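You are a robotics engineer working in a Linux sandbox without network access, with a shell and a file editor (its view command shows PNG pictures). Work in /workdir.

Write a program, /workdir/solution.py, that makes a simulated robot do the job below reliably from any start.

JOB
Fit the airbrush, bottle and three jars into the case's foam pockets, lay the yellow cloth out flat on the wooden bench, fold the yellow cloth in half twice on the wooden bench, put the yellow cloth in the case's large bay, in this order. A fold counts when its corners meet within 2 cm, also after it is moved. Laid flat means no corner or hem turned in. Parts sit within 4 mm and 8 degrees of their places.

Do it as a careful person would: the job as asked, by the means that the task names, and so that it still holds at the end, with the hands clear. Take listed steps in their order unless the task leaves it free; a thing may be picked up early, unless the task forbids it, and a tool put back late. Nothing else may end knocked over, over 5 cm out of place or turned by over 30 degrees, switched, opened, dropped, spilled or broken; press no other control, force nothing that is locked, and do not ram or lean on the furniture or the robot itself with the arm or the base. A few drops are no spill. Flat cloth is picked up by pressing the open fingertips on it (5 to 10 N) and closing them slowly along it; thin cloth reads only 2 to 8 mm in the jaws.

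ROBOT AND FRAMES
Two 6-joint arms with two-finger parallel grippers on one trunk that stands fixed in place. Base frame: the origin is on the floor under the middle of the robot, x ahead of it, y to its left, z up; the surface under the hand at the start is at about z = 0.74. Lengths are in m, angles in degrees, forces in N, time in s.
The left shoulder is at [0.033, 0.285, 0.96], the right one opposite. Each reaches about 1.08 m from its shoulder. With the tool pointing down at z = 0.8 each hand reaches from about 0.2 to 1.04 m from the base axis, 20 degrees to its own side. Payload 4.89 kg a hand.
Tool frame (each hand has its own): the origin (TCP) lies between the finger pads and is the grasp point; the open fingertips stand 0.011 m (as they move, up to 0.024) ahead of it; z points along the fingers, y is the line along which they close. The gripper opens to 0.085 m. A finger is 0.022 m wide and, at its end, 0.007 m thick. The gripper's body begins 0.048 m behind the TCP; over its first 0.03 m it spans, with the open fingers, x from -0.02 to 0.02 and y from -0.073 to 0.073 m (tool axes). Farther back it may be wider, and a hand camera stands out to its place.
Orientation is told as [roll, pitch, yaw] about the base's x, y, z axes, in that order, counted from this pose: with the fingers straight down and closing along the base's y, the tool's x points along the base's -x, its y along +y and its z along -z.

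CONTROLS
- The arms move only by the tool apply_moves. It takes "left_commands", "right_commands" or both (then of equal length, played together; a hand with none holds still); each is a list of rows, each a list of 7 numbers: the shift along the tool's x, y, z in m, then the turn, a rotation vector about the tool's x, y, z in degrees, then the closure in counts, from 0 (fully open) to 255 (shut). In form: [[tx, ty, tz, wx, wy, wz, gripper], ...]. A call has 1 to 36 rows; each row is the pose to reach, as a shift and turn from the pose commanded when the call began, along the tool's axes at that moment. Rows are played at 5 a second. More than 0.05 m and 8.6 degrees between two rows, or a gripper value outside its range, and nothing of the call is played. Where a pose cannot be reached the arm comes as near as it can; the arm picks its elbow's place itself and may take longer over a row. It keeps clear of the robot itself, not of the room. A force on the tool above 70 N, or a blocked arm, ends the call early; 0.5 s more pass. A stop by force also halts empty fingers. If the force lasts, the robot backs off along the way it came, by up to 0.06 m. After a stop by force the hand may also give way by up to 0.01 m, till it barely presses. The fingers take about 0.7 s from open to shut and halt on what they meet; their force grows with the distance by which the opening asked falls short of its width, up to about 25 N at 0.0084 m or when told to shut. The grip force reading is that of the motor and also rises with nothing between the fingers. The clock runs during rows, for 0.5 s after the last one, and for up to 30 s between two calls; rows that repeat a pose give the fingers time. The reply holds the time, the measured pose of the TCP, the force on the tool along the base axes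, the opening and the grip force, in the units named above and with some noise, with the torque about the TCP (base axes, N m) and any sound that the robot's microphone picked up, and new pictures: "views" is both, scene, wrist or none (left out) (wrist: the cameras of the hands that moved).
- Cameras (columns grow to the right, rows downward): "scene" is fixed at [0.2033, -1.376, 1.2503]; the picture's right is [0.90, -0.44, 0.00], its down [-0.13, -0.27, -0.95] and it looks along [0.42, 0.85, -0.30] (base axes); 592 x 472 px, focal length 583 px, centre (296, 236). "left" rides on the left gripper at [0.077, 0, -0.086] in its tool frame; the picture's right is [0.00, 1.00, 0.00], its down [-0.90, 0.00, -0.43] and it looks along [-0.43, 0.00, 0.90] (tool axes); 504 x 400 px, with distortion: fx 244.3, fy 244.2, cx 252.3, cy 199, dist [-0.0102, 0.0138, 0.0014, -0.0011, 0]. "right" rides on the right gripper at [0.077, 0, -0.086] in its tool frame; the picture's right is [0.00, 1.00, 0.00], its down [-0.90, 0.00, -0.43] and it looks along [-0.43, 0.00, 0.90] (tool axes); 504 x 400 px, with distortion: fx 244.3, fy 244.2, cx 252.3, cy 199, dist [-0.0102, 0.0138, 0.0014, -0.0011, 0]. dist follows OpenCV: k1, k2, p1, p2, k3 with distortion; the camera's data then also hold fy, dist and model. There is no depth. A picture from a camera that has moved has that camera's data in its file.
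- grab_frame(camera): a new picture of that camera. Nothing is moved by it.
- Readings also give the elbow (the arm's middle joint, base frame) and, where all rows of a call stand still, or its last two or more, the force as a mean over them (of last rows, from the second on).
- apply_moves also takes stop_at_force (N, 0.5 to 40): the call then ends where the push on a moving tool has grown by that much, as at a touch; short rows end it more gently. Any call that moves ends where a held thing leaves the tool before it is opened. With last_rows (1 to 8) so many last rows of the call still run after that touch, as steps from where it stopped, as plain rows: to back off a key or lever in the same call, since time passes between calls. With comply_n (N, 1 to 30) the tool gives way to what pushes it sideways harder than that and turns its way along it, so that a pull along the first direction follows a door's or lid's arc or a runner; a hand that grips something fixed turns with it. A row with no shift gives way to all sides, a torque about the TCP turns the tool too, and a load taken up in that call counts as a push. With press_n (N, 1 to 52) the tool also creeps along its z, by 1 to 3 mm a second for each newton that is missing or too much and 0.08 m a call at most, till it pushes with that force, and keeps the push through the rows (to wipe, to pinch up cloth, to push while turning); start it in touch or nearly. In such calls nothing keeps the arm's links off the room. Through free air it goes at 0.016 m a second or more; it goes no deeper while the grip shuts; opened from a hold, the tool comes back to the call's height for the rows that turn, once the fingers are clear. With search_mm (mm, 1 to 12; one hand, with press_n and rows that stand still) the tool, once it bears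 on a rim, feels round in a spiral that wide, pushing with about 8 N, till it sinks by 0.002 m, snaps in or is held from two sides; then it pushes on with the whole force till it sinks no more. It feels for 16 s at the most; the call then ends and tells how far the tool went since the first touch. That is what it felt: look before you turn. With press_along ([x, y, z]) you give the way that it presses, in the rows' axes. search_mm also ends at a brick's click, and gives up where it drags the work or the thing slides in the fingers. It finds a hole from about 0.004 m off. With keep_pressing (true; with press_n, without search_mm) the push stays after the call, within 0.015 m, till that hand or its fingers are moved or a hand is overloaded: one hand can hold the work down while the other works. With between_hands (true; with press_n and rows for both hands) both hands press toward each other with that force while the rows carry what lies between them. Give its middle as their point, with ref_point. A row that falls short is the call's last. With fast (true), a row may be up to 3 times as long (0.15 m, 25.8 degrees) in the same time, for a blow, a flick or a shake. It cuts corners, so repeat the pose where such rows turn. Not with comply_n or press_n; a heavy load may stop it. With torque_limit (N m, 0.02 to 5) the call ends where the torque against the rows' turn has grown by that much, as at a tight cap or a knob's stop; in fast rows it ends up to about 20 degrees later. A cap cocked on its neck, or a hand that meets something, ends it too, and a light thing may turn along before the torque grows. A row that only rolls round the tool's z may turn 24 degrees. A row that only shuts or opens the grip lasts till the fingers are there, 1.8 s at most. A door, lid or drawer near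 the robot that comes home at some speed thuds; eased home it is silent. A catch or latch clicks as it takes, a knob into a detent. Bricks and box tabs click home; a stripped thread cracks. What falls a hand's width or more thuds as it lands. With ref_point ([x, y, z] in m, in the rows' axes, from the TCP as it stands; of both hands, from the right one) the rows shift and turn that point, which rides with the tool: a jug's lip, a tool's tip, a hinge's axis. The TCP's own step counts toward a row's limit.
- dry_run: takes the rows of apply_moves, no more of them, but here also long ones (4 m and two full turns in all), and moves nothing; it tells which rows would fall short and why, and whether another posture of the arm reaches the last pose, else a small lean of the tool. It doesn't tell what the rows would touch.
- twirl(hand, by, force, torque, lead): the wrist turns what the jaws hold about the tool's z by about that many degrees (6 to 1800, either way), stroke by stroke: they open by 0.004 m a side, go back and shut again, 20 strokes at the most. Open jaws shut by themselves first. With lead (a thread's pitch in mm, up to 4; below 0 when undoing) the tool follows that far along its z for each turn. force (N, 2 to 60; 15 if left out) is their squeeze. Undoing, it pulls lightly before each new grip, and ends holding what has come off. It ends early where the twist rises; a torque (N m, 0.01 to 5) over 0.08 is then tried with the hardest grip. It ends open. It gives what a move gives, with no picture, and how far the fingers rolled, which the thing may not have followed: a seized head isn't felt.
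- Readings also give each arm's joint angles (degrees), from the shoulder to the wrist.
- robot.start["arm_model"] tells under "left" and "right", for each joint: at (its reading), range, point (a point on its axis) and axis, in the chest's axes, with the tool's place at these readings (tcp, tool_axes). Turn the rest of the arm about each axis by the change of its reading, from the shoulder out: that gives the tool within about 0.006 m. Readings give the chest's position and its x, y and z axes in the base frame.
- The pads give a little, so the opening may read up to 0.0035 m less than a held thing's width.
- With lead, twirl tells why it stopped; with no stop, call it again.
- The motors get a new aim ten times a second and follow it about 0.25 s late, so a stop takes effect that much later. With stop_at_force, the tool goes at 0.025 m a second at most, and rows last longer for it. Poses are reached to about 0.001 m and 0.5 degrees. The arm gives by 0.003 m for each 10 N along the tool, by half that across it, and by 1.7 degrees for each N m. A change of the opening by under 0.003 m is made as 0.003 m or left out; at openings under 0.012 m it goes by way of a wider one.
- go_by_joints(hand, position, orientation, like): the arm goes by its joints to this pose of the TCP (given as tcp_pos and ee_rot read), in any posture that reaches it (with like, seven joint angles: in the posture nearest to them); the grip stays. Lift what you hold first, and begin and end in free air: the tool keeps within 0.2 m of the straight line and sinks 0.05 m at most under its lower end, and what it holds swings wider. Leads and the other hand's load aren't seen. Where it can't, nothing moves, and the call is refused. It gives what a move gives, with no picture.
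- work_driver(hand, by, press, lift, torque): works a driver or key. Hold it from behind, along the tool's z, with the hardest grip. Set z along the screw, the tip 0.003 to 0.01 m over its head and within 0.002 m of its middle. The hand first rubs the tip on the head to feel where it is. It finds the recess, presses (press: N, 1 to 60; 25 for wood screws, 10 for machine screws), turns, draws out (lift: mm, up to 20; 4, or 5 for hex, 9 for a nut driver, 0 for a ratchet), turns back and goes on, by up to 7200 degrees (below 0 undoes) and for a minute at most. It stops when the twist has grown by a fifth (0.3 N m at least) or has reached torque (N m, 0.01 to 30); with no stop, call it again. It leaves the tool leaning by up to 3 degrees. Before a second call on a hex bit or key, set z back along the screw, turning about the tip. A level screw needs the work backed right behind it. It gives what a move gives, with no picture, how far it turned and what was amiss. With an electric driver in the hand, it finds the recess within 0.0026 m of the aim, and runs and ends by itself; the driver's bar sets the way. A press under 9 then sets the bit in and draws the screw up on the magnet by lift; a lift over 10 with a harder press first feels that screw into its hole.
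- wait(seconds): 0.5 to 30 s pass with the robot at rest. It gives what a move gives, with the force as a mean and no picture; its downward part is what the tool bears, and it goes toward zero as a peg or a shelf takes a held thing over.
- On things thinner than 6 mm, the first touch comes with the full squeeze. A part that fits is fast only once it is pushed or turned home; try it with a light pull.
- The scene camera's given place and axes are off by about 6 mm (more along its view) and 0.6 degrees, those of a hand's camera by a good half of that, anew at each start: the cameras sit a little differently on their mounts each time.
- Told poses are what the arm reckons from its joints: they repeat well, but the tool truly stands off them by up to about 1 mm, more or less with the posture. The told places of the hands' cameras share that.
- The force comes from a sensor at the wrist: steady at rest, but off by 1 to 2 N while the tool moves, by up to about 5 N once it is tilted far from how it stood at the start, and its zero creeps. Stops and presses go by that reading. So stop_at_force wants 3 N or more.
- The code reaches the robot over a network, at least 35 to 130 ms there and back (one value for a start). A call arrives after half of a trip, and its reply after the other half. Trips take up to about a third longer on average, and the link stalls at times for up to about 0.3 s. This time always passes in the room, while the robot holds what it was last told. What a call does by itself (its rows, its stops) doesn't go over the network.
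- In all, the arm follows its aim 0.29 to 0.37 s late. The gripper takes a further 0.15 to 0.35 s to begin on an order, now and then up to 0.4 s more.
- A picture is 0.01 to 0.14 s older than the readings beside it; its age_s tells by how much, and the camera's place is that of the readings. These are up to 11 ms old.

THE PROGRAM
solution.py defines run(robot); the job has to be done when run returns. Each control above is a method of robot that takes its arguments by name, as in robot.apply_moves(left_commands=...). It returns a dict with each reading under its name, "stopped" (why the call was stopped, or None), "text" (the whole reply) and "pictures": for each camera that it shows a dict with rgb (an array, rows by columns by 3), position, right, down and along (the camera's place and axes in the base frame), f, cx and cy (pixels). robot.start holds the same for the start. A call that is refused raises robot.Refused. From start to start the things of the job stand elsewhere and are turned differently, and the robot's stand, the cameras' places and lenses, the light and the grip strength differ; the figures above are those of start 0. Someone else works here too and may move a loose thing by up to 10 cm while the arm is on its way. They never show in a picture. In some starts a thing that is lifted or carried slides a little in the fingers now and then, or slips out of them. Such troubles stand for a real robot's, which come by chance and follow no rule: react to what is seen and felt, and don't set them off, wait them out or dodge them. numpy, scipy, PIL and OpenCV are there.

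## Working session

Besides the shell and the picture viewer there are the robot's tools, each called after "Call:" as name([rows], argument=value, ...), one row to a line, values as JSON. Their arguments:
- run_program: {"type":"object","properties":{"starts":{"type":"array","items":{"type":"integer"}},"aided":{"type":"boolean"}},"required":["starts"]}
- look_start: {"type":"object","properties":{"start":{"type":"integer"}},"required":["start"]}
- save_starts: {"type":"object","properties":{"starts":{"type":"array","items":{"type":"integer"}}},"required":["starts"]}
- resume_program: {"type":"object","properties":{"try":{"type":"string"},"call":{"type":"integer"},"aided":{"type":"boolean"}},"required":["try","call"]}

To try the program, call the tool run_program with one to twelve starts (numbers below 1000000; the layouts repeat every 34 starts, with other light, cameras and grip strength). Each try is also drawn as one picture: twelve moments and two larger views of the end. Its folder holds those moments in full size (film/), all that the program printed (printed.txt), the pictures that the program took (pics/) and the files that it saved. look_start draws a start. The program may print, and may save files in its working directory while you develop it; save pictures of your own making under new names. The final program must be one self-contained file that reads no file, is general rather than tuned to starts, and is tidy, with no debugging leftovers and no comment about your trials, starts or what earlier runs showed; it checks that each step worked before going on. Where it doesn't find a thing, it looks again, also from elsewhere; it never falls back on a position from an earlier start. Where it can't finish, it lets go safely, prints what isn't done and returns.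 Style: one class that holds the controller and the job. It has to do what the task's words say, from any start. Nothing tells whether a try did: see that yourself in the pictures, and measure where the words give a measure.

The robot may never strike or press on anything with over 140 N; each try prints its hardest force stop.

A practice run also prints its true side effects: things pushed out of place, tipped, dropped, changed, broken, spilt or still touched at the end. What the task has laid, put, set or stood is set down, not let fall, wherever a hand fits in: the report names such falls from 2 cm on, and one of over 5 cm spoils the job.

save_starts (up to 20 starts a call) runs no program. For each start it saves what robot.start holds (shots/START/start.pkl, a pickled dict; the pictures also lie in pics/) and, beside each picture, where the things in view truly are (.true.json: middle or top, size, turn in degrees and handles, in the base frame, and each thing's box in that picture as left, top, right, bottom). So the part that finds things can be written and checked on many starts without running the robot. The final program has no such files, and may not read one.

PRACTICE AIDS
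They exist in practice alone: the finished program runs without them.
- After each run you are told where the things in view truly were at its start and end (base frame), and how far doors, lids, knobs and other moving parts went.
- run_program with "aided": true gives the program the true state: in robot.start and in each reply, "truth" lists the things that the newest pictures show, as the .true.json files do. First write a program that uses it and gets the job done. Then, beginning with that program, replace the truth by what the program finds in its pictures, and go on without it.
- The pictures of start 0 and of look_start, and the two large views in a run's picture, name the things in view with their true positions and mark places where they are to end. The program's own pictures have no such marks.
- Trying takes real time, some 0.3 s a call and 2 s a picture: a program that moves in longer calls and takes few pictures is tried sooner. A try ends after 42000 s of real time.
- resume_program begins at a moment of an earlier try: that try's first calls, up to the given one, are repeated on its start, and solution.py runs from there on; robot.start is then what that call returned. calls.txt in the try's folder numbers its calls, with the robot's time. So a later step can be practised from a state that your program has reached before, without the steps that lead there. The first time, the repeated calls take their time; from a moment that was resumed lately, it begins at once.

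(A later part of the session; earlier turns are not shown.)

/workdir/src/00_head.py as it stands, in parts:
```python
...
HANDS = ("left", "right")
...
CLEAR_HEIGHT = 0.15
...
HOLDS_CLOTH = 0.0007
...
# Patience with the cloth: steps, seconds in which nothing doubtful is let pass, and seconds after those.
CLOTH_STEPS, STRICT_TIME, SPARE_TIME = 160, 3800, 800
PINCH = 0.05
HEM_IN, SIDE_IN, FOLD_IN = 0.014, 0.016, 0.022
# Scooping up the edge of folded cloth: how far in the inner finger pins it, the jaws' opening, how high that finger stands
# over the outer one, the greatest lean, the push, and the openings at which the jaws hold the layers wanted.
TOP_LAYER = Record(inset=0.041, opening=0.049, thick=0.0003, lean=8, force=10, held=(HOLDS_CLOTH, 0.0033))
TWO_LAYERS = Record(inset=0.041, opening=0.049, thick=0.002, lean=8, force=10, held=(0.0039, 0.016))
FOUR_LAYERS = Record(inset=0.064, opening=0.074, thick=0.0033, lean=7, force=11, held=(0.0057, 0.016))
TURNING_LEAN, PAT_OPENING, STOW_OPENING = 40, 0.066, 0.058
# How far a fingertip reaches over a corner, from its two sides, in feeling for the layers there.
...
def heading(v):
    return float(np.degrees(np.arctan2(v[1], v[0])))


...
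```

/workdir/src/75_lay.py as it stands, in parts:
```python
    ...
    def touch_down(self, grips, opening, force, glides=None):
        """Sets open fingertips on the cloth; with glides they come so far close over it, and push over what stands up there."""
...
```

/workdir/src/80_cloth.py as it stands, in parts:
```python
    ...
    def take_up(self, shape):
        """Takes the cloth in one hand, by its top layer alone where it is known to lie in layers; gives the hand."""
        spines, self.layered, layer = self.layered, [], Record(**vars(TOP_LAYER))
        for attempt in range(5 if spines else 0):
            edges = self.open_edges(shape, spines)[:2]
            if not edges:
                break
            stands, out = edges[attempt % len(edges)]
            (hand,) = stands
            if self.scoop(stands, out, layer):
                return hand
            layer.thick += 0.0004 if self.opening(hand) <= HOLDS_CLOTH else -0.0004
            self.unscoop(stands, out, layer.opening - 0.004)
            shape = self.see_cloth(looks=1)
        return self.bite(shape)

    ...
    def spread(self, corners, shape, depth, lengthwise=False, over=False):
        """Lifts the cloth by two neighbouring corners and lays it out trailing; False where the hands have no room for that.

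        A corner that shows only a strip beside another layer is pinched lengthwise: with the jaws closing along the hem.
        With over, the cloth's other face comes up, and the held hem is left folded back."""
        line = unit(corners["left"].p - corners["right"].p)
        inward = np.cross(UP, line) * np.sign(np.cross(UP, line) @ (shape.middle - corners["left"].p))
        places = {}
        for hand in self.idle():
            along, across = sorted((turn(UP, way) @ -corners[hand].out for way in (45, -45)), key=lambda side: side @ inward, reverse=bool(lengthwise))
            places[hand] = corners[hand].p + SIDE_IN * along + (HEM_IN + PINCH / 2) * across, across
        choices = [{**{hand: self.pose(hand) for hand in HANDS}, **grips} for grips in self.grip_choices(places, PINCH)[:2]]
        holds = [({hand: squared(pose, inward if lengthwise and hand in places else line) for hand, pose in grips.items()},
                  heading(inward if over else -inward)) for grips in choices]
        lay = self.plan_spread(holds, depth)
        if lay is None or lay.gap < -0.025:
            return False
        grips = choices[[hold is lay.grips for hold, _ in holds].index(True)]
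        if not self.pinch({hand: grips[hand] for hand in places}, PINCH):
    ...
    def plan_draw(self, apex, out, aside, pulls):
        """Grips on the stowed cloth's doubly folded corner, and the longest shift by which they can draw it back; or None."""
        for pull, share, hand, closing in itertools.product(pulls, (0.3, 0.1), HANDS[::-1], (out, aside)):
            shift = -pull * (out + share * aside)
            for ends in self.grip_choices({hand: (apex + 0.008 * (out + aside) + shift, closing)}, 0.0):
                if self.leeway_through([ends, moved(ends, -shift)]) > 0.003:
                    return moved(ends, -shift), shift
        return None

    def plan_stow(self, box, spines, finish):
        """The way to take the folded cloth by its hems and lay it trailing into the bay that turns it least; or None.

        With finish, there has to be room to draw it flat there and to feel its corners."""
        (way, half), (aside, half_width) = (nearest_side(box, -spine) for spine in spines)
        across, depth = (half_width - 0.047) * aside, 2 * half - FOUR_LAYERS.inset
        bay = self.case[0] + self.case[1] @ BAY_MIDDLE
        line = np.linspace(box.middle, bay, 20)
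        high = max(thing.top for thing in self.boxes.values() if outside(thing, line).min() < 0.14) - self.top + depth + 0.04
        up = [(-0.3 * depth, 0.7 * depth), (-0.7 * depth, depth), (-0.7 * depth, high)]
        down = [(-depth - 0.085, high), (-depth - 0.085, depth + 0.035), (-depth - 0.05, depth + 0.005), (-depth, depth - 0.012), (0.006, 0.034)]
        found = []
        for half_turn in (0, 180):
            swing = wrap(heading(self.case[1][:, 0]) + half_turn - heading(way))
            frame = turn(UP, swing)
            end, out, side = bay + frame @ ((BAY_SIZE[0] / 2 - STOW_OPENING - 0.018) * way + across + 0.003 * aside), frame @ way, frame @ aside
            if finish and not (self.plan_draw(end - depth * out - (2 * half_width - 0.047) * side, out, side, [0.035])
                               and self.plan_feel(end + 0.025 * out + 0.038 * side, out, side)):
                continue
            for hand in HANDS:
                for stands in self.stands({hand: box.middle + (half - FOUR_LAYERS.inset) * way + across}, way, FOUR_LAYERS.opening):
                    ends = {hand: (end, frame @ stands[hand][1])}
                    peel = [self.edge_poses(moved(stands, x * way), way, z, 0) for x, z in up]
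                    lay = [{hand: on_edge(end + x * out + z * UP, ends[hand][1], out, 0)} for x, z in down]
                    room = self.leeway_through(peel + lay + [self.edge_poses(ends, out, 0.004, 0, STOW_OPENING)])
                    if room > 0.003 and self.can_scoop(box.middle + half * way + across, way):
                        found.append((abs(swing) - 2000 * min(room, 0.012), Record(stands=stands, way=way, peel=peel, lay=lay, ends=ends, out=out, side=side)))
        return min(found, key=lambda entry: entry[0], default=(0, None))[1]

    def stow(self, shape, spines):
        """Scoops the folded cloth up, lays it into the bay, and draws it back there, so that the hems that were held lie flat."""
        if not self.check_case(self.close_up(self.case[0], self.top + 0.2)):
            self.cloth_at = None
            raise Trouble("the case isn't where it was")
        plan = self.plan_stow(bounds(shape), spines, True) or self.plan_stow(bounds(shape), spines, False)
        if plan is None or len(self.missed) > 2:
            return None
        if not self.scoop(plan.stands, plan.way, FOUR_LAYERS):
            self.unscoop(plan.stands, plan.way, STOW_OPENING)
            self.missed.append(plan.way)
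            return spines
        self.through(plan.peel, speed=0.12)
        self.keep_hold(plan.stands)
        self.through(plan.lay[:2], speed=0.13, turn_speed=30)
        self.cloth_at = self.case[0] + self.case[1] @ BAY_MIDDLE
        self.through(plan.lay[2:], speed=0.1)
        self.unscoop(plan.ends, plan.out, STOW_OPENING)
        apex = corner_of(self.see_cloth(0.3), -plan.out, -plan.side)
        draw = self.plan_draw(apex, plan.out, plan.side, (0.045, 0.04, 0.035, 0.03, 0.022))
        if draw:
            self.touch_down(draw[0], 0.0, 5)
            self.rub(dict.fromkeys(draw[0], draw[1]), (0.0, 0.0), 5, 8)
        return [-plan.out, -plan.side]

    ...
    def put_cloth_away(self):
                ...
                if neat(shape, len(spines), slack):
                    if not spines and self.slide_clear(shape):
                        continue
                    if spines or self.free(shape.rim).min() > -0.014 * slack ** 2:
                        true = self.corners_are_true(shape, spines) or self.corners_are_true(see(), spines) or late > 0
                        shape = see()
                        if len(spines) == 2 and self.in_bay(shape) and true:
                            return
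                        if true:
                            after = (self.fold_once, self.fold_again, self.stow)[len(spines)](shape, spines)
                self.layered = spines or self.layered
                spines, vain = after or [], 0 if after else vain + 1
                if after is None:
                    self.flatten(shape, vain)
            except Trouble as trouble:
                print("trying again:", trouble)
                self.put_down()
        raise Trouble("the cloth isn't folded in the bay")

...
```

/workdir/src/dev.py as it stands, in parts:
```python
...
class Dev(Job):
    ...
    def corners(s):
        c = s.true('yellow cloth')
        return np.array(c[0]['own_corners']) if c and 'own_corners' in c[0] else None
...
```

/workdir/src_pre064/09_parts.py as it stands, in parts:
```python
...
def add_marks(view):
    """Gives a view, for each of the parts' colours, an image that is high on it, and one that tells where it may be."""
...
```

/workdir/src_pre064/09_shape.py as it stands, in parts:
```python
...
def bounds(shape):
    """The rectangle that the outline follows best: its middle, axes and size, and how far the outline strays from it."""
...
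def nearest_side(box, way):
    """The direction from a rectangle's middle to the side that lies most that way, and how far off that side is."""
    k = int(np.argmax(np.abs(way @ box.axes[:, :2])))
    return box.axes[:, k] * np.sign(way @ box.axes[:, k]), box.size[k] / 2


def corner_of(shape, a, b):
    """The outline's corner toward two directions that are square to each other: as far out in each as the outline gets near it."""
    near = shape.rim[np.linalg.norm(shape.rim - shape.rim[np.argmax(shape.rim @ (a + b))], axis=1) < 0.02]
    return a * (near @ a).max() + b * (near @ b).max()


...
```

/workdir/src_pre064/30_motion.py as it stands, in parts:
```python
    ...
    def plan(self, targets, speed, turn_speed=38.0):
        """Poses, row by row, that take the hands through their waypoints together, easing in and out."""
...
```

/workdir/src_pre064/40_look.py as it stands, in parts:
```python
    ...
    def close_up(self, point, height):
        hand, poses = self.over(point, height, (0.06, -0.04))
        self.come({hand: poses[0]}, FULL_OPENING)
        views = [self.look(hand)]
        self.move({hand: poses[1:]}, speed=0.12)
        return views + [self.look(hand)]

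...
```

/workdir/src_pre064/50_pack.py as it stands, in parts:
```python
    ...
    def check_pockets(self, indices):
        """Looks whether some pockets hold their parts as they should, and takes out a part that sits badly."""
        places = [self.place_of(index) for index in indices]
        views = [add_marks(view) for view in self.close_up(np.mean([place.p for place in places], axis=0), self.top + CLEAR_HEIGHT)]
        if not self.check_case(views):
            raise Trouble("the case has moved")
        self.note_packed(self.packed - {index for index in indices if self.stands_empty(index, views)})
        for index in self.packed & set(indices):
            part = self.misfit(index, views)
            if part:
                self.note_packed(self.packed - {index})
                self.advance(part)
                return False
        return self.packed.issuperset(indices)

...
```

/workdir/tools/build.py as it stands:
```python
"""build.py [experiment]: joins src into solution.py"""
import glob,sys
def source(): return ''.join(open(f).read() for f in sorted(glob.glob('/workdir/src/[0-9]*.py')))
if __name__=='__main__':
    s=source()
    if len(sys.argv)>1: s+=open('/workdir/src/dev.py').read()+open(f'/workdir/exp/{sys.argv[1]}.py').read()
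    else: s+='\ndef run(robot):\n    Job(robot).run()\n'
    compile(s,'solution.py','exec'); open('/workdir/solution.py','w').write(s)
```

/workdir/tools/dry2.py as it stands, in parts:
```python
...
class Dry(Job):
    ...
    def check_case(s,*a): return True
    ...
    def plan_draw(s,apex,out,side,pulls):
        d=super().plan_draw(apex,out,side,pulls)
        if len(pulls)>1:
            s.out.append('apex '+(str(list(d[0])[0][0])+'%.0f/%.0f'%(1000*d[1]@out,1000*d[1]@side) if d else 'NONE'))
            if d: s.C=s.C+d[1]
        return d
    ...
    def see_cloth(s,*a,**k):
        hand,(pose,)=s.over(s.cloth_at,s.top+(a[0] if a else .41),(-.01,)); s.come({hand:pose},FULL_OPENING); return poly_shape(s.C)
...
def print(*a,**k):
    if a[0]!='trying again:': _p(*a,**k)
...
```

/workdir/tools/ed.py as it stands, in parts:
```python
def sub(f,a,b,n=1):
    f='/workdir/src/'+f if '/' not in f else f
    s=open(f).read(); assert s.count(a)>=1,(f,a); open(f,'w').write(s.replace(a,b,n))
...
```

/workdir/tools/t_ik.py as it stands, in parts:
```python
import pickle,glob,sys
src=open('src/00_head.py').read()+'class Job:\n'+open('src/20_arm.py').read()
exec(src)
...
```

```bash
cd /workdir && cp -r src src_c065 && cat > /tmp/e1.py <<'EOF'
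exec(open('/workdir/tools/ed.py').read())
sub('00_head.py','held=(HOLDS_CLOTH, 0.0033))','held=(HOLDS_CLOTH, 0.003))')
sub('00_head.py','held=(0.0039, 0.016))','held=(0.002, 0.016))')
sub('00_head.py','held=(0.0057, 0.016))','held=(0.0045, 0.016))')
sub('00_head.py','HEM_IN, SIDE_IN, FOLD_IN = 0.014, 0.016, 0.022','HEM_IN, SIDE_IN, STRIP_IN, FOLD_IN = 0.014, 0.016, 0.006, 0.022')
sub('00_head.py','TURNING_LEAN, PAT_OPENING, STOW_OPENING = 40, 0.066, 0.058','TURNING_LEAN, PAT_OPENING, STOW_OPENING, STOW_SKEW = 40, 0.066, 0.058, 4')
sub('80_cloth.py','by its top layer alone where it is known to lie in layers','by its top layer alone where it is known to lie doubled')
sub('80_cloth.py','range(5 if spines else 0)','range(5 if len(spines) == 1 else 0)')
sub('80_cloth.py','''        A corner that shows only a strip beside another layer is pinched lengthwise: with the jaws closing along the hem.
''','''        Beside another layer a corner is pinched on a narrow strip; with lengthwise, on the strip along the hem that is to be held.
''')
sub('80_cloth.py','corners[hand].p + SIDE_IN * along +','corners[hand].p + (STRIP_IN if self.holding else SIDE_IN) * along +')
sub('80_cloth.py','''itertools.product(pulls, (0.3, 0.1), HANDS[::-1], (out, aside)):''','''itertools.product(pulls, (0.2, 0.0), HANDS[::-1], (out, aside)):''')
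sub('80_cloth.py','apex + 0.008 * (out + aside) + shift','apex + 0.011 * (out + aside) + shift')
sub('80_cloth.py','''        With finish, there has to be room to draw it flat there and to feel its corners."""''','''        Held near a corner, it trails askew, which is allowed for. With finish, there has to be room to draw it flat and to feel its corners."""''')
sub('80_cloth.py','''half_turn - heading(way))
            frame''','''half_turn - heading(way) + STOW_SKEW * np.cross(way, aside)[2])
            frame''')
sub('80_cloth.py','STOW_OPENING - 0.018) * way + across + 0.003 * aside)','STOW_OPENING - 0.016) * way + across - 0.005 * aside)')
sub('80_cloth.py','self.plan_draw(end - depth * out - (2 * half_width - 0.047) * side, out, side, [0.035])','self.plan_draw(end - (depth + 0.014) * out - (2 * half_width - 0.055) * side, out, side, [0.026])')
sub('80_cloth.py','''        apex = corner_of(self.see_cloth(0.3), -plan.out, -plan.side)
        draw = self.plan_draw(apex, plan.out, plan.side, (0.045, 0.04, 0.035, 0.03, 0.022))
        if draw:
            self.touch_down(draw[0], 0.0, 5)
''','''        for least in (0.012, 0.02):
            shape = self.see_cloth(0.3)
            out, side = (nearest_side(bounds(shape), way)[0] for way in (plan.out, plan.side))
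            draw = self.plan_draw(corner_of(shape, -out, -side), out, side, np.arange(0.04, least - 0.001, -0.004))
            if draw is None:
                break
            self.touch_down(draw[0], 0.0, 5)
''')
sub('50_pack.py','''        views = [add_marks(view) for view in self.close_up(np.mean([place.p for place in places], axis=0), self.top + CLEAR_HEIGHT)]
        if not self.check_case(views):
            raise''','''        for height in (CLEAR_HEIGHT, CLEAR_HEIGHT + 0.05):
            views = [add_marks(view) for view in self.close_up(np.mean([place.p for place in places], axis=0), self.top + height)]
            if self.check_case(views):
                break
        else:
            raise''')
EOF
python3 /tmp/e1.py && diff -rq src src_c065; cat tools/dryall.sh; sed -n 60,100p tools/dry2.py; head -c 600 runs/065_start154/calls.txt; sed -n 15,45p src/50_pack.py
```

```text
Files src/00_head.py and src_c065/00_head.py differ
Files src/50_pack.py and src_c065/50_pack.py differ
Files src/80_cloth.py and src_c065/80_cloth.py differ
#!/bin/bash
cd /workdir; (timeout 280 python3 tools/dry2.py 0 1 2 3 4 5 6 7 8 9 10 11 > /tmp/o1 2>&1 & timeout 280 python3 tools/dry2.py 12 13 14 15 16 17 18 19 20 21 22 23 > /tmp/o2 2>&1; wait); cat /tmp/o1 /tmp/o2 | cut -c1-230 | head -40
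        super().drag(lay); f=sys._getframe(1).f_code.co_name; o=toward(lay.out); a=toward(lay.out+90); back=lay.end-lay.depth*o
        s.out.append(f"{f[:4]}{len(lay.hold)}:{lay.out:.0f}/{lay.swing:.0f}{'L'*(lay.lean>0)} {1000*getattr(lay,'gap',0):.0f}")
        if f=='open_out': s.C=[lay.end+.233*a,lay.end-.233*a,*([lay.end-.228*o-.043*a,lay.end-.18*o,lay.end-.228*o+.043*a] if os.environ.get('TWIN') else [lay.end-.233*o])]
        if f=='open_out' and len(lay.hold)==1: TUBE[0]=0; s.C=rect_at(lay.end-.13*o,lay.out,.3,.16)
        if f=='spread':
            s.n+=1; s.C=rect_at(lay.end+(-.05)*o,lay.out+ROT,.308,.333)
            if s.n==1 and AGAIN: C=s.C; s.C=[c for i in range(4) for c in ([C[i]] if i!=2 else [C[i]+.1*unit(C[i-1]-C[i]),C[i]+.1*unit(C[(i+1)%4]-C[i])])]
        if f=='fold_once': s.C=rect_at(back+.0825*o,lay.out,.167,.335)
    def play(s,poses,closures=None,**o):
        lee=s.leeway(poses)
        n='/'.join(sys._getframe(k).f_code.co_name for k in((2,3,4) if lee>-.5 else (3,4,5,6)))
        if lee<(.003 if 'feel' not in n else 0) and 'push' not in n: s.bad.append((n,round(lee,3)))
        if lee<0 and os.environ.get('WHY'):
            for k in range(0,len(next(iter(poses.values()))),2):
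                P={h:poses[h][k] for h in poses}; B=s.boxes; r=[round(s.room(h,*P[h],margin=2.),3) for h in P]; s.boxes={}; r0=[round(s.room(h,*P[h],margin=2.),3) for h in P]; s.boxes=B
                if min(*r,s.apart(P))<.003: _p(n,k,list(P),'room',r,'bare',r0,'apart %.3f'%s.apart(P),[p[0].round(2) for p in P.values()])
        return super().play(poses,closures,**o)
import signal
_p=print
def print(*a,**k):
    if a[0]!='trying again:': _p(*a,**k)
def boom(*a): raise TimeoutError('too long')
signal.signal(signal.SIGALRM,boom)
for n in map(int,sys.argv[1:]):
    j=Dry(n); t=time.process_time(); signal.alarm(int(os.environ.get('T',30)))
    try: j.do_cloth()
    except Exception as e: print('  !!',repr(e)[:80],[f.name for f in traceback.extract_tb(e.__traceback__)][2:8])
    print(n,round(j.reading['clock']),'cpu',round(time.process_time()-t),'|'.join(j.out)[:330],str(j.bad)[:120],flush=True)
1 1.8 s apply_moves
2 2.8 s wait
3 2.9 s grab_frame
4 3.9 s wait
5 4.0 s grab_frame
6 5.7 s apply_moves
7 6.8 s wait
8 6.8 s grab_frame
9 7.8 s wait
10 7.9 s grab_frame
11 9.3 s wait
12 9.4 s grab_frame
13 11.2 s apply_moves
14 12.2 s wait
15 12.3 s grab_frame
16 13.3 s wait
17 13.3 s grab_frame
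18 15.1 s apply_moves
19 16.2 s wait
20 16.2 s grab_frame
21 17.3 s wait
22 17.3 s grab_frame
23 19.1 s apply_moves
24 20.1 s wait
25 20.2 s grab_frame
26 21.2 s wait
27 21.2 s grab_frame
28 37.5 s apply_moves
29 39.0 s apply_moves
30 40.0 s wait
31 40.1 s grab_frame
32 42.3 s apply_moves
33 43.3 s wai    def stands_empty(self, index, views):
        """Whether a pocket's orange floor shows."""
        place = self.place_of(index)
        floor = at_height(place.p, self.top + POCKET_FLOOR) + (np.linspace(-0.05, 0.05, 21)[:, None] * place.R[:, 0] if index == 0 else 0.007 * RING)
        shares = [sample(tinted(view, "orange") * view.seen, project(view, floor)).mean() for view in views]
        return max(shares) > 0.35

    def sits(self, part, index):
        """Whether a part is where one of the pockets would hold it."""
        place, axis = self.place_of(index), 0 if part.kind is AIRBRUSH else 2
        off = middle_of(part) - middle_of(place)
        return (part.kind is place.kind and norm(off[:2]) < 0.0045 and -0.008 < off[2] < 0.006
                and degrees_between(part.R[:, axis], place.R[:, axis]) < 7)

    def misfit(self, index, views):
        """The part that lies on a pocket without sitting in it; or None."""
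        place = self.place_of(index)
        if place.kind is AIRBRUSH:
            starts = [(place.p + 0.007 * UP, place.R @ turn(toward(way), 9)) for way in range(0, 360, 90)]
            fits = [refine_part(AIRBRUSH, views, *start) for start in [(place.p, place.R)] + starts]
            part = max(fits, key=lambda fit: fit.score + 0.04 * (fit is fits[0]))
            if part.score > 0.55:
                return None if self.sits(part, index) else self.grounded(part, views)
        near = lambda p: outside(part_box(place), p) < 0.04
        return next((part for part in self.loose_parts(views, near) if outside(part_box(part), place.p) < 0.015), None)

    def loose_parts(self, views, wanted):
        """The parts that the views show outside the pockets."""
        on_bench = lambda p: self.bench.near < p[0] < self.bench.far and self.bench.right < p[1] < self.bench.left + 0.02 and wanted(p)
        on_foam = lambda p: outside(case_boxes(self.case)[1], p) < 0.02 and wanted(p)
        found = [Record(**{**vars(part), "kind": JAR}) for model, where, least in ((JAR_ON_FOAM, on_foam, 0.7), (JAR_ON_HEAD, on_bench, 0.6))
```

```bash
cd /workdir && cat > /tmp/e2.py <<'EOF'
exec(open('/workdir/tools/ed.py').read())
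sub('00_head.py','160, 3800, 800','190, 4400, 800')
sub('80_cloth.py','''                        if true:
                            after =''','''                        if true:
                            print("the cloth lies", ("flat", "folded once", "folded twice")[len(spines)])
                            after =''')
EOF
python3 /tmp/e2.py; sed -i "s/if a\[0\]!='trying again:': _p/if a[0] not in('trying again:','the cloth lies'): _p/" tools/dry2.py
cat > /tmp/f4.py <<'EOF'
import glob,re
for d in sorted(glob.glob('runs/056_start*')+glob.glob('runs/065_start*')):
    T=open(d+'/dev.txt').read().split('\n')
    for i,l in enumerate(T):
        if l.startswith('FEEL 4'):
            nx=[x for x in T[i:i+60] if x.startswith(('TRUE seen','SHAPE'))][:2]
            if len(nx)==2: print(d[-3:],l[7:],'S',re.search(r'spread (\d+)',nx[1])[1],re.search(r'size.*blunt \[.*?\]',nx[0])[0][5:])
EOF
python3 /tmp/f4.py
```

```text
106 True [4.8, -0.1, 4.4] [[2,-1,3],[-3,-3,5],[2,-7,1],[-10,-3,13]] S 16 [166.8 169. ] ex 4.3 lack 2.3 blunt [3.4 2.2 3.1 0.9]
106 True [] [[-8,-2,1],[-11,-1,8],[1,-12,1],[-5,-15,2]] S 18 [160. 160.] ex 12.1 lack 13.6 blunt [2.9 5.2 8.1 2.5]
107 True [5.5, 0.5, 5.5] [[-1,0,1],[2,1,3],[0,3,6],[-3,-1,4]] S 7 [171.8 170.4] ex 3.2 lack 2.5 blunt [1.9 3.2 1.7 2.4]
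107 False [5.1, 2.4, 4.9, 5.0, 4.9] [[1,-1,1],[0,-3,3],[-11,2,1],[-11,-2,6]] S 14 [169.  165.1] ex 5.1 lack 4.4 blunt [5.9 2.9 1.2 6.2]
107 True [] [[-1,-3,1],[-2,-4,3],[-2,-5,5],[-13,2,1]] S 14 [169.4 164.5] ex 4.2 lack 4.0 blunt [5.  4.2 1.1 6.5]
109 False [5.1, 3.8, 5.2, 5.4, 5.2] [[-2,-1,1],[0,-4,9],[2,-4,4],[-7,2,1]] S 23 [174.6 170.9] ex 5.7 lack 7.8 blunt [3.9 7.7 3.4 3.6]
109 True [4.7, 0.4, 3.9, 4.5] [[1,-1,8],[-4,-1,3],[-16,-2,1],[-21,2,1]] S 31 [178.1 173.7] ex 8.9 lack 12.8 blunt [ 5.  14.3  6.2  3.1]
110 False [5.4, 4.7, 5.2, 5.2, 5.2] [[-2,1,4],[-6,-5,6],[-3,-14,1],[-20,-3,6]] S 19 [169.7 174.6] ex 3.1 lack 13.4 blunt [ 7.8  3.3  1.7 14.8]
110 False [5.3, 2.7, 4.9, 4.9, 5.3] [[-2,-1,1],[-10,1,4],[-10,-3,2],[-11,-18,1]] S 23 [169.8 176.1] ex 2.2 lack 14.1 blunt [ 5.3  4.3  2.1 17.3]
110 True [5.3, 0.5, 5.5] [[-2,-4,3],[0,-7,1],[2,-7,3],[-6,-10,9]] S 8 [170.7 170.3] ex 1.4 lack 2.9 blunt [4.3 3.3 4.  2.3]
110 False [4.8, 4.7, 5.1, 5.2, 4.4] [[4,-4,2],[-6,-3,1],[5,-6,1],[4,-13,5]] S 23 [168.6 172.6] ex 2.3 lack 6.5 blunt [4.7 4.9 3.2 9. ]
110 True [] [[-1,-7,1],[-3,-9,1],[7,-14,1],[-15,-7,1]] S 23 [169.4 171.6] ex 2.5 lack 5.6 blunt [4.6 4.6 3.8 7.7]
115 True [4.3, -0.2, 4.1] [[-1,1,3],[-2,-1,1],[-4,-4,13],[-5,-11,12]] S 16 [169.2 165.9] ex 4.3 lack 3.4 blunt [0.4 4.  1.7 4.8]
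115 True [4.4, -0.5, 3.8] [[2,-1,6],[-2,-2,1],[-1,-10,6],[-11,2,1]] S 16 [168.2 164.2] ex 8.5 lack 4.0 blunt [1.  5.5 5.4 1.5]
122 True [4.8, -0.1, 3.9] [[-1,1,5],[-2,2,2],[2,-4,7],[-3,-6,1]] S 9 [169.3 167.8] ex 7.0 lack 2.5 blunt [2.9 3.9 3.5 1.6]
137 True [5.1, 0.2, 4.3] [[-2,-2,1],[1,-3,4],[-4,-4,9],[-8,3,2]] S 11 [170.2 168.5] ex 3.6 lack 3.5 blunt [2.7 4.8 5.  3.9]
137 True [4.7, -0.1, 4.6] [[-2,4,2],[-3,-6,1],[-6,4,4],[-10,3,1]] S 13 [169.5 165.6] ex 6.0 lack 3.2 blunt [4.3 1.9 3.3 3.7]
139 True [4.7, 0.0, 4.0] [[-4,-6,11],[-6,-8,9],[-6,-9,1],[0,-16,1]] S 15 [171.8 171. ] ex 5.0 lack 5.2 blunt [4.6 5.2 0.8 7.4]
139 False [5.0, -0.1, 2.3, 2.3, 2.1] [[-2,0,2],[-10,-4,1],[-20,-10,35],[-18,-32,5]] S 39 [168.  169.9] ex 4.1 lack 2.4 blunt [2.2 1.9 3.2 0.7]
139 False [5.1, 0.3, 3.9, 3.1, 3.3] [[1,1,2],[-7,-4,1],[-17,-1,15],[-20,-32,5]] S 39 [167.9 169.6] ex 3.4 lack 2.3 blunt [2.2 2.  3.4 0.3]
142 True [6.2, 1.3, 5.9] [[2,-2,4],[0,-5,1],[-7,-3,5],[-11,-6,8]] S 11 [167.3 168.2] ex 5.1 lack 2.1 blunt [2.4 2.4 2.2 1.2]
142 True [5.6, 1.1, 5.6] [[-3,0,12],[-2,-4,9],[-7,2,1],[-18,1,1]] S 19 [174.1 169. ] ex 2.2 lack 4.0 blunt [1.9 5.  1.6 3.8]
145 False [3.8, -0.4, 2.4, 2.0, 2.6] [[0,-5,3],[-5,-9,16],[-3,-10,1],[-15,-14,17]] S 20 [167.3 164.6] ex 4.4 lack 5.2 blunt [1.5 3.2 5.7 3.4]
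145 False [3.7, -0.5, 2.4, 2.5, 2.6] [[-2,-3,3],[-6,-6,10],[-4,-9,1],[-18,-11,11]] S 19 [167.2 164.6] ex 4.1 lack 5.1 blunt [1.8 3.1 5.6 3.1]
146 True [4.4, -0.4, 3.7] [[-1,-4,2],[-6,-2,9],[2,-8,1],[-13,-6,10]] S 17 [166.7 168.2] ex 3.1 lack 3.5 blunt [3.  4.8 1.3 3.7]
146 True [4.9, -0.2, 5.0] [[-3,1,8],[3,3,1],[6,-5,3],[-12,0,10]] S 17 [166.6 165.9] ex 4.8 lack 5.2 blunt [4.  4.9 5.1 7.5]
148 True [4.8, -0.3, 3.5] [[0,-11,3],[-2,-10,1],[2,-12,6],[-16,5,5]] S 24 [169.1 171.8] ex 6.6 lack 9.5 blunt [ 8.6 11.7  6.4  1.2]
148 True [] [[-10,-5,13],[-4,-17,1],[5,-24,4],[-21,-24,1]] S 26 [167.2 169.1] ex 4.1 lack 7.6 blunt [9.6 4.7 3.2 3.1]
148 True [4.7, 0.0, 4.1] [[1,2,3],[-1,-5,1],[-5,-5,14],[-6,-7,15]] S 14 [168.6 169.1] ex 3.7 lack 3.2 blunt [3.  1.  2.1 2.7]
148 True [4.8, -0.3, 4.3] [[1,2,1],[2,-4,11],[-8,0,1],[2,-9,11]] S 15 [169.4 168.9] ex 5.2 lack 3.8 blunt [0.2 5.4 2.9 1.6]
150 True [4.7, 0.0, 4.2] [[1,-1,1],[-1,-4,7],[2,-8,1],[-10,-10,12]] S 17 [168.2 170.6] ex 2.5 lack 3.4 blunt [4.2 0.9 3.2 3.1]
150 True [4.3, -0.2, 4.1] [[1,1,4],[-4,-4,7],[-11,0,1],[-2,-13,12]] S 19 [170.6 168. ] ex 4.6 lack 2.9 blunt [2.  3.  4.5 3.1]
152 True [4.1, -0.1, 3.9] [[0,0,2],[-6,1,1],[-3,-8,16],[-10,-10,14]] S 17 [169.1 167.6] ex 3.5 lack 1.8 blunt [1.8 1.  2.8 2.4]
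152 True [5.0, 0.1, 4.7] [[0,-1,2],[-2,-5,4],[-8,2,14],[-16,-1,14]] S 19 [168.5 169.1] ex 3.1 lack 3.9 blunt [5.4 2.9 0.7 4.2]
154 True [4.4, -0.2, 4.2] [[2,1,2],[-3,-2,1],[-1,-5,10],[-2,-12,10]] S 14 [166.5 169.7] ex 3.8 lack 2.4 blunt [2.8 3.  4.  1.5]
154 True [4.6, -0.3, 4.4] [[-1,0,1],[2,-6,11],[0,-12,12],[-14,2,3]] S 18 [170.2 167.2] ex 6.1 lack 3.8 blunt [0.6 4.6 5.7 2.3]
158 True [4.8, 0.0, 3.9] [[1,-8,2],[-1,-10,4],[-2,-10,1],[-14,-4,8]] S 16 [168.8 168.4] ex 3.7 lack 5.3 blunt [3.4 2.9 3.4 6.9]
158 True [4.1, -0.2, 4.4] [[2,-5,1],[0,-6,7],[-9,-2,2],[1,-11,2]] S 14 [166.3 165.1] ex 7.2 lack 4.3 blunt [0.4 4.1 4.7 0.5]
159 True [4.4, -0.4, 3.9] [[-1,-3,3],[-4,-5,5],[-3,-6,1],[-10,-6,7]] S 8 [167.2 170. ] ex 2.9 lack 3.5 blunt [4.2 1.7 2.9 1.2]
159 True [4.5, -0.4, 3.6] [[-3,0,4],[-1,-6,9],[-3,-9,1],[-13,-4,9]] S 15 [168.4 169.1] ex 2.9 lack 3.4 blunt [4.9 2.  4.2 2.4]
```

```bash
cd /workdir && bash tools/dryall.sh | sed 's/^\([0-9]* [0-9]* cpu [0-9]*\).*\(turn.*\)/\1 \2/'
```

```text
0 408 cpu 12 turn -180|stow('r',73,4)|apex r-40/0|apex NONE []
1 453 cpu 13 turn -180|stow('l',-81,4)|apex r-40/-0|apex NONE|Pc117 []
2 396 cpu 12 turn 0|stow('r',90,-4)|apex r-40/0|apex NONE []
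3 404 cpu 12 turn 0|stow('l',-108,-4)|apex r-40/0|apex NONE []
4 388 cpu 12 turn 0|stow('l',-98,-4)|apex r-40/-0|apex NONE []
5 444 cpu 13 turn -180|stow('r',-61,-176)|apex r-40/-0|apex NONE|Pc62 []
6 393 cpu 12 turn -180|stow('r',-89,-176)|apex r-40/0|apex NONE []
7 443 cpu 13 turn -180|stow('r',89,4)|apex r-40/-0|apex NONE|Pc41 []
8 446 cpu 13 turn 0|stow('l',-83,-4)|apex r-40/-0|apex NONE|Pc115 [('move/take_tip/find_diagonal', -0.017)]
9 457 cpu 14 turn -180|stow('l',-87,4)|apex r-40/0|apex NONE|Pc122 []
10 408 cpu 12 turn -180|stow('r',82,4)|apex r-40/0|apex NONE []
11 429 cpu 13 turn 0|stow('r',101,-4)|apex r-40/-0|apex NONE|Pc48 []
12 391 cpu 12 turn -180|stow('r',-72,-4)|apex r-40/0|apex NONE []
13 394 cpu 12 turn -180|stow('r',-12,-176)|apex r-40/-0|apex NONE []
14 437 cpu 13 turn -180|stow('r',-75,-4)|apex r-40/0|apex NONE|Pc57 [('move/take_tip/find_diagonal', 0.003)]
15 393 cpu 13 turn 0|stow('l',179,-4)|apex r-40/0|apex NONE []
16 442 cpu 14 turn -180|stow('r',-89,-176)|apex r-40/0|apex NONE|Pc51 []
17 394 cpu 12 turn 0|stow('r',101,-4)|apex r-40/0|apex NONE []
18 439 cpu 12 turn 0|stow('r',94,-4)|apex r-40/0|apex NONE|Pc40 []
19 392 cpu 13 turn -180|stow('r',-101,-4)|apex r-40/0|apex NONE []
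20 443 cpu 13 turn -180|stow('r',-73,-176)|apex r-40/-0|apex NONE|Pc59 []
21 455 cpu 13 turn 0|stow('l',-84,-4)|apex r-40/0|apex NONE|Pc130 [('move/take_tip/find_diagonal', -0.017)]
22 397 cpu 13 turn -180|stow('r',85,4)|apex r-40/-0|apex NONE []
23 440 cpu 14 turn -180|stow('r',-96,-4)|apex r-40/0|apex NONE|Pc39 []
```

```bash
cd /workdir && cat > /tmp/n2.py <<'EOF'
import glob,re
for F in ('1','2'):
  R=[]
  for d in sorted(glob.glob('runs/056_start*')+glob.glob('runs/065_start*')):
    T=open(d+'/dev.txt').read().split('\n'); last=None
    for i,l in enumerate(T):
        if l.startswith('SHAPE'): sh=l
        if l.startswith('TRUE seen'): tr=l
        if l.startswith('NEAT '+F) and sh!=last:
            last=sh; w=l.split(); ex,la=map(float,re.search(r'ex (\S+) lack (\S+)',sh).groups()); bl=max(map(float,re.search(r'blunt \[(.*?)\]',sh)[1].split()))
            sd=list(map(float,re.search(r'sides \[(.*?)\]',tr)[1].split())); g=int(re.search(r'spread (\d+)',tr)[1]) if F=='2' else round(min(max(sd[0],sd[2]),max(sd[1],sd[3])))
            if w[4]=='True': R.append((g,f"{g}:{ex:.0f}/{la:.0f}/{bl:.0f}"))
  print(F,*[r[1] for r in sorted(R)])
EOF
python3 /tmp/n2.py; WHY=1 timeout 100 python3 tools/dry2.py 8 | cut -c1-200 | head
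```

```text
1 4:2/4/5 4:3/6/8 5:4/3/4 6:2/3/5 6:3/4/5 6:5/5/6 7:13/11/15 7:2/7/8 7:3/3/4 7:3/4/6 7:3/5/7 7:4/6/7 8:2/6/9 8:3/4/4 8:3/7/8 8:5/5/8 9:2/4/5 9:2/7/8 9:2/8/11 9:3/3/5 9:7/5/7 10:3/4/5 10:4/6/8 10:4/8/10 10:6/12/14 12:4/3/4 14:10/8/8 14:3/4/6 14:4/10/10 14:5/5/6 14:6/10/12 15:3/4/5 17:2/7/10 17:4/7/10 19:8/9/11 20:3/4/6 20:4/5/8 21:5/10/14 22:5/5/7 22:9/9/10 23:5/6/8 24:4/4/6 24:4/5/8 25:5/11/14 26:8/5/8 28:4/8/11 29:4/5/8 30:5/13/15 37:10/11/16 37:14/6/8 39:4/5/6
2 6:4/3/4 9:3/2/3 10:2/4/5 10:3/3/4 11:3/4/5 12:3/4/6 12:4/4/5 13:5/5/6 13:8/7/5 14:10/9/10 14:4/2/4 14:4/4/6 15:5/5/7 16:4/2/4 16:4/3/4 16:5/4/6 16:5/5/7 17:2/2/3 17:3/2/3 17:4/6/7 18:12/14/8 18:2/4/5 18:3/4/6 19:2/3/5 19:2/4/5 19:4/2/3 19:6/5/8 19:8/7/10 21:4/2/3 22:4/5/5 22:5/6/9 24:8/10/11 26:4/7/9 39:2/4/4
move/shift/push 6 ['right'] room [-0.0] bare [0.061] apart 0.419 [array([ 0.47, -0.2 ,  0.77])]
move/shift/push 8 ['right'] room [-0.004] bare [0.061] apart 0.421 [array([ 0.47, -0.21,  0.77])]
move/shift/push 10 ['right'] room [-0.007] bare [0.061] apart 0.424 [array([ 0.48, -0.22,  0.77])]
move/shift/push 12 ['right'] room [-0.009] bare [0.061] apart 0.426 [array([ 0.48, -0.22,  0.77])]
move/shift/push 14 ['right'] room [-0.009] bare [0.061] apart 0.428 [array([ 0.48, -0.23,  0.77])]
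move/shift/push 16 ['right'] room [-0.007] bare [0.061] apart 0.430 [array([ 0.48, -0.24,  0.77])]
move/shift/push 18 ['right'] room [-0.004] bare [0.061] apart 0.433 [array([ 0.48, -0.25,  0.77])]
move/shift/push 20 ['right'] room [-0.0] bare [0.061] apart 0.435 [array([ 0.48, -0.26,  0.77])]
move/take_tip/find_diagonal 2 ['left', 'right'] room [0.235, -0.017] bare [0.235, -0.017] apart 0.250 [array([0.42, 0.11, 1.26]), array([ 0.38, -0.03,  0.92])]
move/shift/push 24 ['right'] room [-0.003] bare [0.049] apart 0.459 [array([ 0.51, -0.37,  0.76])]
```

```bash
cd /workdir && grep -l "Traceback" runs/05*/dev.txt runs/06*/dev.txt | while read f; do grep -B3 "Error" $f | grep -v "real time\|SystemError" | grep "Error" | head -2; done | sort | uniq -c; grep -h "trying again" runs/056*/printed.txt runs/065*/printed.txt | sort | uniq -c; python3 tools/build.py && wc solution.py && python3 -m pyflakes solution.py 2>&1 | head; tail -12 solution.py; awk '{ if (length($0) > 160) n++ } END { print n " lines over 160" }' solution.py; grep -n "open(\|truth\|pickle\|import " solution.py
```

```text
      1 IndexError: list index out of range
      1 PRINT ERR IndexError('list index out of range')
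      1 PRINT ERR ValueError('min() iterable argument is empty')
      1 ValueError: min() iterable argument is empty
      6 trying again: no free corner of the cloth was to be had
      4 trying again: the airbrush was lost on the way
      1 trying again: the bottle couldn't be put where it was to go
      1 trying again: the bottle was lost on the way
      1 trying again: the case isn't where it was
      3 trying again: the cloth has slipped out of the jaws
      5 trying again: the cloth's corners weren't found
      2 trying again: the fingers met something on the way to the airbrush
      3 trying again: the hanging cloth isn't to be seen
      1 trying again: the jar couldn't be put where it was to go
      1 trying again: the jar has moved
     11 trying again: the jar was lost on the way
      2 trying again: the jaws missed the cloth
      4 trying again: the jaws missed the jar
  2511  17987 146960 solution.py
python3.13: No module named pyflakes
        try:
            while steps:
                steps[0][1]()
                steps.pop(0)
        except (Trouble, self.robot.Refused) as trouble:
            print(f"stopped, since {trouble}; not done:", ", ".join(name for name, _ in steps))
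        self.put_down()
        self.travel(self.others_parked({}), brisk=True)


def run(robot):
    Job(robot).run()
 lines over 160
2:import functools
3:import itertools
4:from types import SimpleNamespace as Record
6:import cv2
7:import numpy as np
8:from scipy import ndimage, optimize
9:from scipy.spatial.transform import Rotation
```

```bash
cd /workdir && sed -n 46,266p src/50_pack.py
```

```text
                 for part in find_parts(model, views, self.top, where) if part.score > least]
        found = distinct(found + [part for kind in KINDS for part in find_parts(kind, views, self.top, on_bench)])
        doubtful = lambda part: part.score < 0.7 and any(outside(part_box(other), middle_of(part)) < 0.008 for other in self.packed_parts())
        return [self.grounded(part, views) for part in found
                if not doubtful(part) and not any(self.sits(part, index) for index in range(len(PLACES)))]

    def ground(self, points, margin=0.0):
        """The height of what things rest on at the points."""
        under = [box for name, box in self.boxes.items() if name == "board"] + case_boxes(self.case)[:2]
        return np.max([np.where(outside(box, points) < margin, box.top, self.top) for box in under], axis=0)

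    def grounded(self, part, views):
        """A part as it was found, put on what it rests on where it is about there; steady if it lies true on that."""
        kind, p, R = part.kind, part.p, part.R
        flat = kind is AIRBRUSH or lying(part)
        feet = p + np.array([[-0.04, 0, 0], [0.02, 0, 0]]) @ R.T if kind is AIRBRUSH else middle_of(part)[None]
        ground, tilt = self.ground(feet).max(), degrees_between(R[:, 2], UP)
        over = middle_of(part)[2] - ground - (kind.radius if flat else kind.length / 2)
        steady = min(tilt, abs(tilt - 90)) < (20 if kind is AIRBRUSH else 8) and over < 0.005
        if steady:
            R = turn(UP, heading(R[:, 2])) @ turn([0, 1, 0], 90) if lying(part) else turn(UP, heading(R[:, 0]))
            p = middle_of(part) - over * UP - (kind is not AIRBRUSH) * kind.length / 2 * R[:, 2]
        return Record(**{**vars(part), "p": p, "R": R}, views=views, steady=steady and self.ground(feet, -0.004).min() == ground)

    def search_parts(self, round_number):
        """Looks for the loose parts all over the bench; later rounds also look from nearer by and into the case."""
        views = self.survey()
        if self.case is None:
            raise Trouble("the case isn't to be seen")
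        self.note_packed(index for index in range(len(PLACES)) if not self.stands_empty(index, views))
        if round_number:
            shift = 0.04 * (round_number % 3 - 1)
            views = self.sweep([(x + shift, left, left - 0.5) for x, left in itertools.product((0.36, 0.5, 0.64, 0.78), (0.5, 0.25))], 0.22)
        self.parts = self.loose_parts(views, lambda p: round_number > 0 or outside(self.boxes["case"], p) > 0)

    def inspect(self, point):
        """Looks closely at a place and notes the parts round it; gives those."""
        top = max([box.top for box in map(part_box, self.parts) if outside(box, point) < 0.02], default=self.top)
        views = self.close_up(point, max(top + 0.065, self.top + 0.13))
        found = self.loose_parts(views, lambda p: norm((p - point)[:2]) < 0.13)
        self.parts = distinct(found + [part for part in self.parts if norm((middle_of(part) - point)[:2]) > 0.05])
        return [part for part in found if any(part is kept for kept in self.parts)]

    def obstacles(self, but):
        """Boxes for all that fingers must keep off, but for one part."""
        parts = [part for part in self.parts if part is not but] + self.packed_parts()
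        at_home = but.kind is AIRBRUSH and norm((but.p - self.place_of(0).p)[:2]) < 0.008
        return ([box for name, box in self.boxes.items() if name == "board"] + [part_box(part) for part in parts],
                [] if at_home else case_boxes(self.case))

    def hand_room(self, hand, pose, opening, boxes):
        """Clearance of an arm and its fingers; height over a thing counts fourfold."""
        gap = min(self.room(hand, *pose, others=boxes), self.apart(self.others_parked({hand: pose})))
        points = pose[0] + finger_points(opening) @ pose[1].T
        return min(gap, 4 * (points[:, 2].min() - self.top),
                   *(np.maximum(outside(box, points), 4 * (points[:, 2] - box.top)).min() for box in boxes))

    def bare(self, points):
        """How far points are from anything but bare wood."""
        return sample(self.bench.bare, ((np.asarray(points) - self.bench.grid[0, 0])[..., 1::-1]) / MAP_STEP)

    def grips_on(self, part):
        """Ways to take a part, the best first: the hand, its pose, the part's pose with it, and the fingers' slant to the part."""
        kind, axis = part.kind, part.R[:, 2]
        if kind is AIRBRUSH:
            choices = [(part.R, 0, behind, flip, 0) for behind in (0.0048, 0.0025) for flip in (0, 180)]
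        elif lying(part):
            R = turn(UP, heading(axis)) @ turn([0, 1, 0], degrees_between(axis, UP))
            choices = [(R @ turn(UP, roll), slant, kind.radius * share, flip, min(abs(slant - 45), 25) + 2 * abs(roll))
                       for slant, share, flip, roll in itertools.product((45, 35, 55, 65, 90, 110), (0.5, 0.2), (0, 180), (0, 18, -18))]
            choices += [(R @ turn(UP, roll), 90, 0.003, flip, 80) for roll in (0, 15, -15, 30, -30) for flip in (90, -90) if kind is JAR]
        elif axis[2] < 0:
            choices = [(turn(UP, yaw) @ turn([0, 1, 0], 180), slant, kind.radius * share, flip, abs(slant - 135))
                       for yaw, slant, share, flip in itertools.product(range(0, 360, 30), (135, 150), (0.4, 0.1), (0, 180))]
        else:
            R = turn(np.cross(UP, axis), degrees_between(axis, UP)) if axis[2] < 0.99 else np.eye(3)
            choices = [(R @ turn(UP, yaw), 0, 0.0, 0, 0) for yaw in range(0, 360, 15)]
            choices += [(R @ turn(UP, yaw), 25, 0.002, flip, 60) for yaw in range(0, 360, 30) for flip in (0, 180)]
        boxes, found = sum(self.obstacles(part), []), []
        for hand, (R, slant, behind, flip, cost) in itertools.product(HANDS, choices):
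            axes = R @ turn([0, 1, 0], -slant) @ tool(yaw=flip)
            width, place = (kind.length, kind.length / 2 * UP) if flip % 180 else (2 * kind.radius, kind.grip_at)
            grip = backed((part.p + part.R @ place, axes), finger_reach(width) - behind)
            if self.room(hand, *grip) < -0.004:
                continue
            gap = min(self.hand_room(hand, backed(grip, back), width + 0.016, boxes) for back in (0, 0.035, 0.07))
            if gap > -0.004:
                roll = abs(self.posture(hand, *grip).joints[5])
                merit = min(gap, 0.009) + 0.6 * behind - 1e-4 * cost - 1e-5 * roll
                found.append((merit, Record(hand=hand, pose=grip, held=relative(grip, (part.p, R)), slant=slant, gap=gap, width=width)))
        found = [grip for _, grip in sorted(found, key=lambda entry: -entry[0])]
        return [grip for grip in found if grip.gap > 0.003] or found

    @staticmethod
    def tool_for(held, pose):
        """The tool's pose that puts what it holds at a pose."""
        R = pose[1] @ held[1].T
        return pose[0] - R @ held[0], R

    def carry_way(self, kind, start, end):
        """Waypoints that carry a part just clear of what lies between two poses."""
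        line = np.linspace(start[0], end[0], 20)
        boxes = [*self.boxes.values(), *([self.heap] if self.heap else []), *map(part_box, self.parts + self.packed_parts())]
        tops = [box.top for box in boxes if outside(box, line).min() < max(0.07, 0.7 * kind.length) and outside(box, start[0]) > -0.1]
        height = max(max(tops, default=self.top) + 0.015 + kind.hang, start[0][2] + 0.025, end[0][2] + 0.04)
        return [(at_height(p, height), R) for p, R in (start, end)]

    def can_carry(self, kind, hand, start, end):
        way = [start] + self.carry_way(kind, start, end)
        legs = self.between(hand, way[1], way[2])[0]
        rows = {hand: [legs(t) for t in np.linspace(0, 1, 12)], OTHER[hand]: [self.park(OTHER[hand])] * 12}
        return self.leeway(rows) > 0.004

    def pocket_for(self, part, grips):
        """A grip and an empty pocket that the part can go to straight away, with its turn there; or None."""
        kind = part.kind
        if lying(part) or not part.steady:
            return None
        yaws = (0,) if kind is AIRBRUSH else (0, 180, 20, -20, 160, -160)
        for grip, index, yaw in itertools.product(grips, range(len(PLACES)), yaws):
            if PLACES[index][0] is kind and index not in self.packed and not grip.slant:
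                place = self.place_of(index)
                end = self.tool_for(grip.held, (place.p, place.R @ turn(UP, yaw)))
                if (self.hand_room(grip.hand, end, grip.width + 0.012, self.obstacles(part)[0]) > 0.004
                        and self.room(grip.hand, *lifted(end, 0.12), margin=6.0) > 0.01 and self.can_carry(kind, grip.hand, grip.pose, end)):
                    return grip, index, yaw
        return None

    def spot_for(self, part, grips):
        """A grip, and the part's pose on bare wood that both hands reach: standing if it can be stood. Or None."""
        kind, grid = part.kind, self.bench_grid(0.02)
        grid = grid[self.within_reach("left", grid, 0.36, 0.86) & self.within_reach("right", grid, 0.36, 0.86)]
        boxes = sum(self.obstacles(part), [])
        for grip in [grip for grip in grips if grip.slant < 90][:5] + [grip for grip in grips if grip.slant >= 90][:5]:
            goals = []
            for yaw in range(0, 360, 30):
                R = turn(UP, yaw) @ turn([0, 1, 0], 90 * (grip.slant >= 90))
                height = kind.radius if kind is AIRBRUSH or grip.slant >= 90 else 0.0
                ends = np.array([-0.065, 0, 0.065])[:, None] * R[:, 0] if kind is AIRBRUSH else np.array([0, kind.length])[:, None] * R[:, 2]
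                under = grid[:, None] + np.vstack([ends, -0.06 * (R @ grip.held[1].T)[:, 2]])
                gap = np.min([self.bare(under) + 0.02 * (np.arange(len(ends) + 1) == len(ends))] + [outside(box, under) for box in boxes], axis=(0, 2))
                merit = np.minimum(gap, 0.075) - 0.03 * np.linalg.norm(grid[:, :2] - [0.55, 0], axis=1) - 0.02 * R[0, 2]
                goals += [(merit[k], (grid[k] + height * UP, R)) for k in np.argsort(-merit)[:24:2] if gap[k] > kind.radius + 0.012]
            for _, goal in sorted(goals, key=lambda entry: -entry[0])[:80]:
                end = self.tool_for(grip.held, goal)
                if (min(self.hand_room(grip.hand, backed(end, back), grip.width + 0.016, boxes) for back in (0, 0.05)) > 0.008
                        and self.can_carry(kind, grip.hand, grip.pose, end)):
                    return grip, goal
        return None

    def take(self, part, grip):
        """Closes the jaws on a part, if it is still where it was."""
        kind, hand, self.held_width = part.kind, grip.hand, grip.width
        self.come({hand: backed(grip.pose, 0.07)}, grip.width + 0.016 + np.clip(2 * grip.gap - 0.012, 0, 0.008))
        view = add_marks(self.look(hand))
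        seen = refine_part(part.model, part.views + [view], part.p, part.R)
        if part_scores(part.model, [view], seen.p[None], seen.R)[0] < 0.3:
            raise Trouble(f"the {kind.name} has moved")
        p = grip.pose[0] + (middle_of(seen) - middle_of(part)) * [1, 1, 0]
        if not self.go(hand, p, speed=0.025, stop_at_force=6) and norm(self.pose(hand)[0] - p) > 0.004:
            self.move({hand: [backed(self.pose(hand), 0.06)]}, speed=0.06)
            raise Trouble(f"the fingers met something on the way to the {kind.name}")
        self.jaws([hand], 0.0, rows=3)
        self.jaws([hand], 0.0)
        if not self.holds(hand):
            self.let_go(hand)
            raise Trouble(f"the jaws missed the {kind.name}")

    def holds(self, hand):
        return -0.007 < self.opening(hand) - self.held_width < 0.004

    def let_go(self, hand):
        self.jaws([hand], max(self.opening(hand), self.held_width) + 0.013, rows=3)
        self.rest()
        self.move({hand: [backed(self.pose(hand), 0.065)]}, speed=0.08)

    def bring(self, hand, kind, end):
        """Carries a held part till the tool is over a pose, and looks."""
        if not self.move({hand: self.carry_way(kind, self.pose(hand), end)}, speed=0.15, turn_speed=36) or not self.holds(hand):
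            raise Trouble(f"the {kind.name} was lost on the way")
        return self.look(hand)

    def lower(self, hand, end):
        """Lowers the tool toward a pose, feeling its way over the last stretch; gives how far short it stopped."""
        if self.move({hand: [(at_height(end[0], self.pose(hand)[0][2]), end[1]), lifted(end, 0.022)]}, speed=0.06, turn_speed=20):
            self.move({hand: [lifted(end, -0.006)]}, speed=0.01, stop_at_force=5)
        return self.pose(hand)[0][2] - end[0][2]

    def set_down(self, part, grip, goal):
        """Sets a held part down on bare wood; False where something is in the way there."""
        end = self.tool_for(grip.held, goal)
        view = self.bring(grip.hand, part.kind, end)
        held = Record(kind=part.kind, p=goal[0] + self.pose(grip.hand)[0] - end[0], R=goal[1])
        hide(view, [body + way for body in part_bodies(held) for way in (0.008 * RING[::6] - 0.005 * UP)])
        pixels = project(view, at_height(goal[0], self.top) + (part.kind.radius + 0.008) * RING)
        seen = sample(view.seen, pixels) > 0.99
        if (sample(tinted(view, "wood") ** 0.3, pixels)[seen] < 0.3).sum() > 4:
            return False
        if self.lower(grip.hand, end) > 0.015:
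            return False
        self.let_go(grip.hand)
        self.parts.append(Record(kind=part.kind, p=goal[0], R=goal[1], score=1.0))
        return True

    def fit_in(self, part, grip, index, yaw):
        """Puts a held part into a pocket; False where it doesn't go in."""
        hand, kind = grip.hand, part.kind
        end = lambda: self.tool_for(grip.held, (self.place_of(index).p, self.case[1] @ turn(UP, yaw)))
        for _ in range(2):
            view = self.bring(hand, kind, end())
            p, R = placed(self.pose(hand), grip.held)
            if not self.check_case([view], [Record(kind=kind, p=p, R=R)]):
                return False
            short = self.lower(hand, end())
            if 0.003 < short < 0.02 and self.holds(hand):
                self.play_pressing({hand: [self.pose(hand)] * 3}, 8, search_mm=4)
            if self.pose(hand)[0][2] - end()[0][2] < 0.005 or not self.holds(hand):
                self.let_go(hand)
                return True
        return False
```

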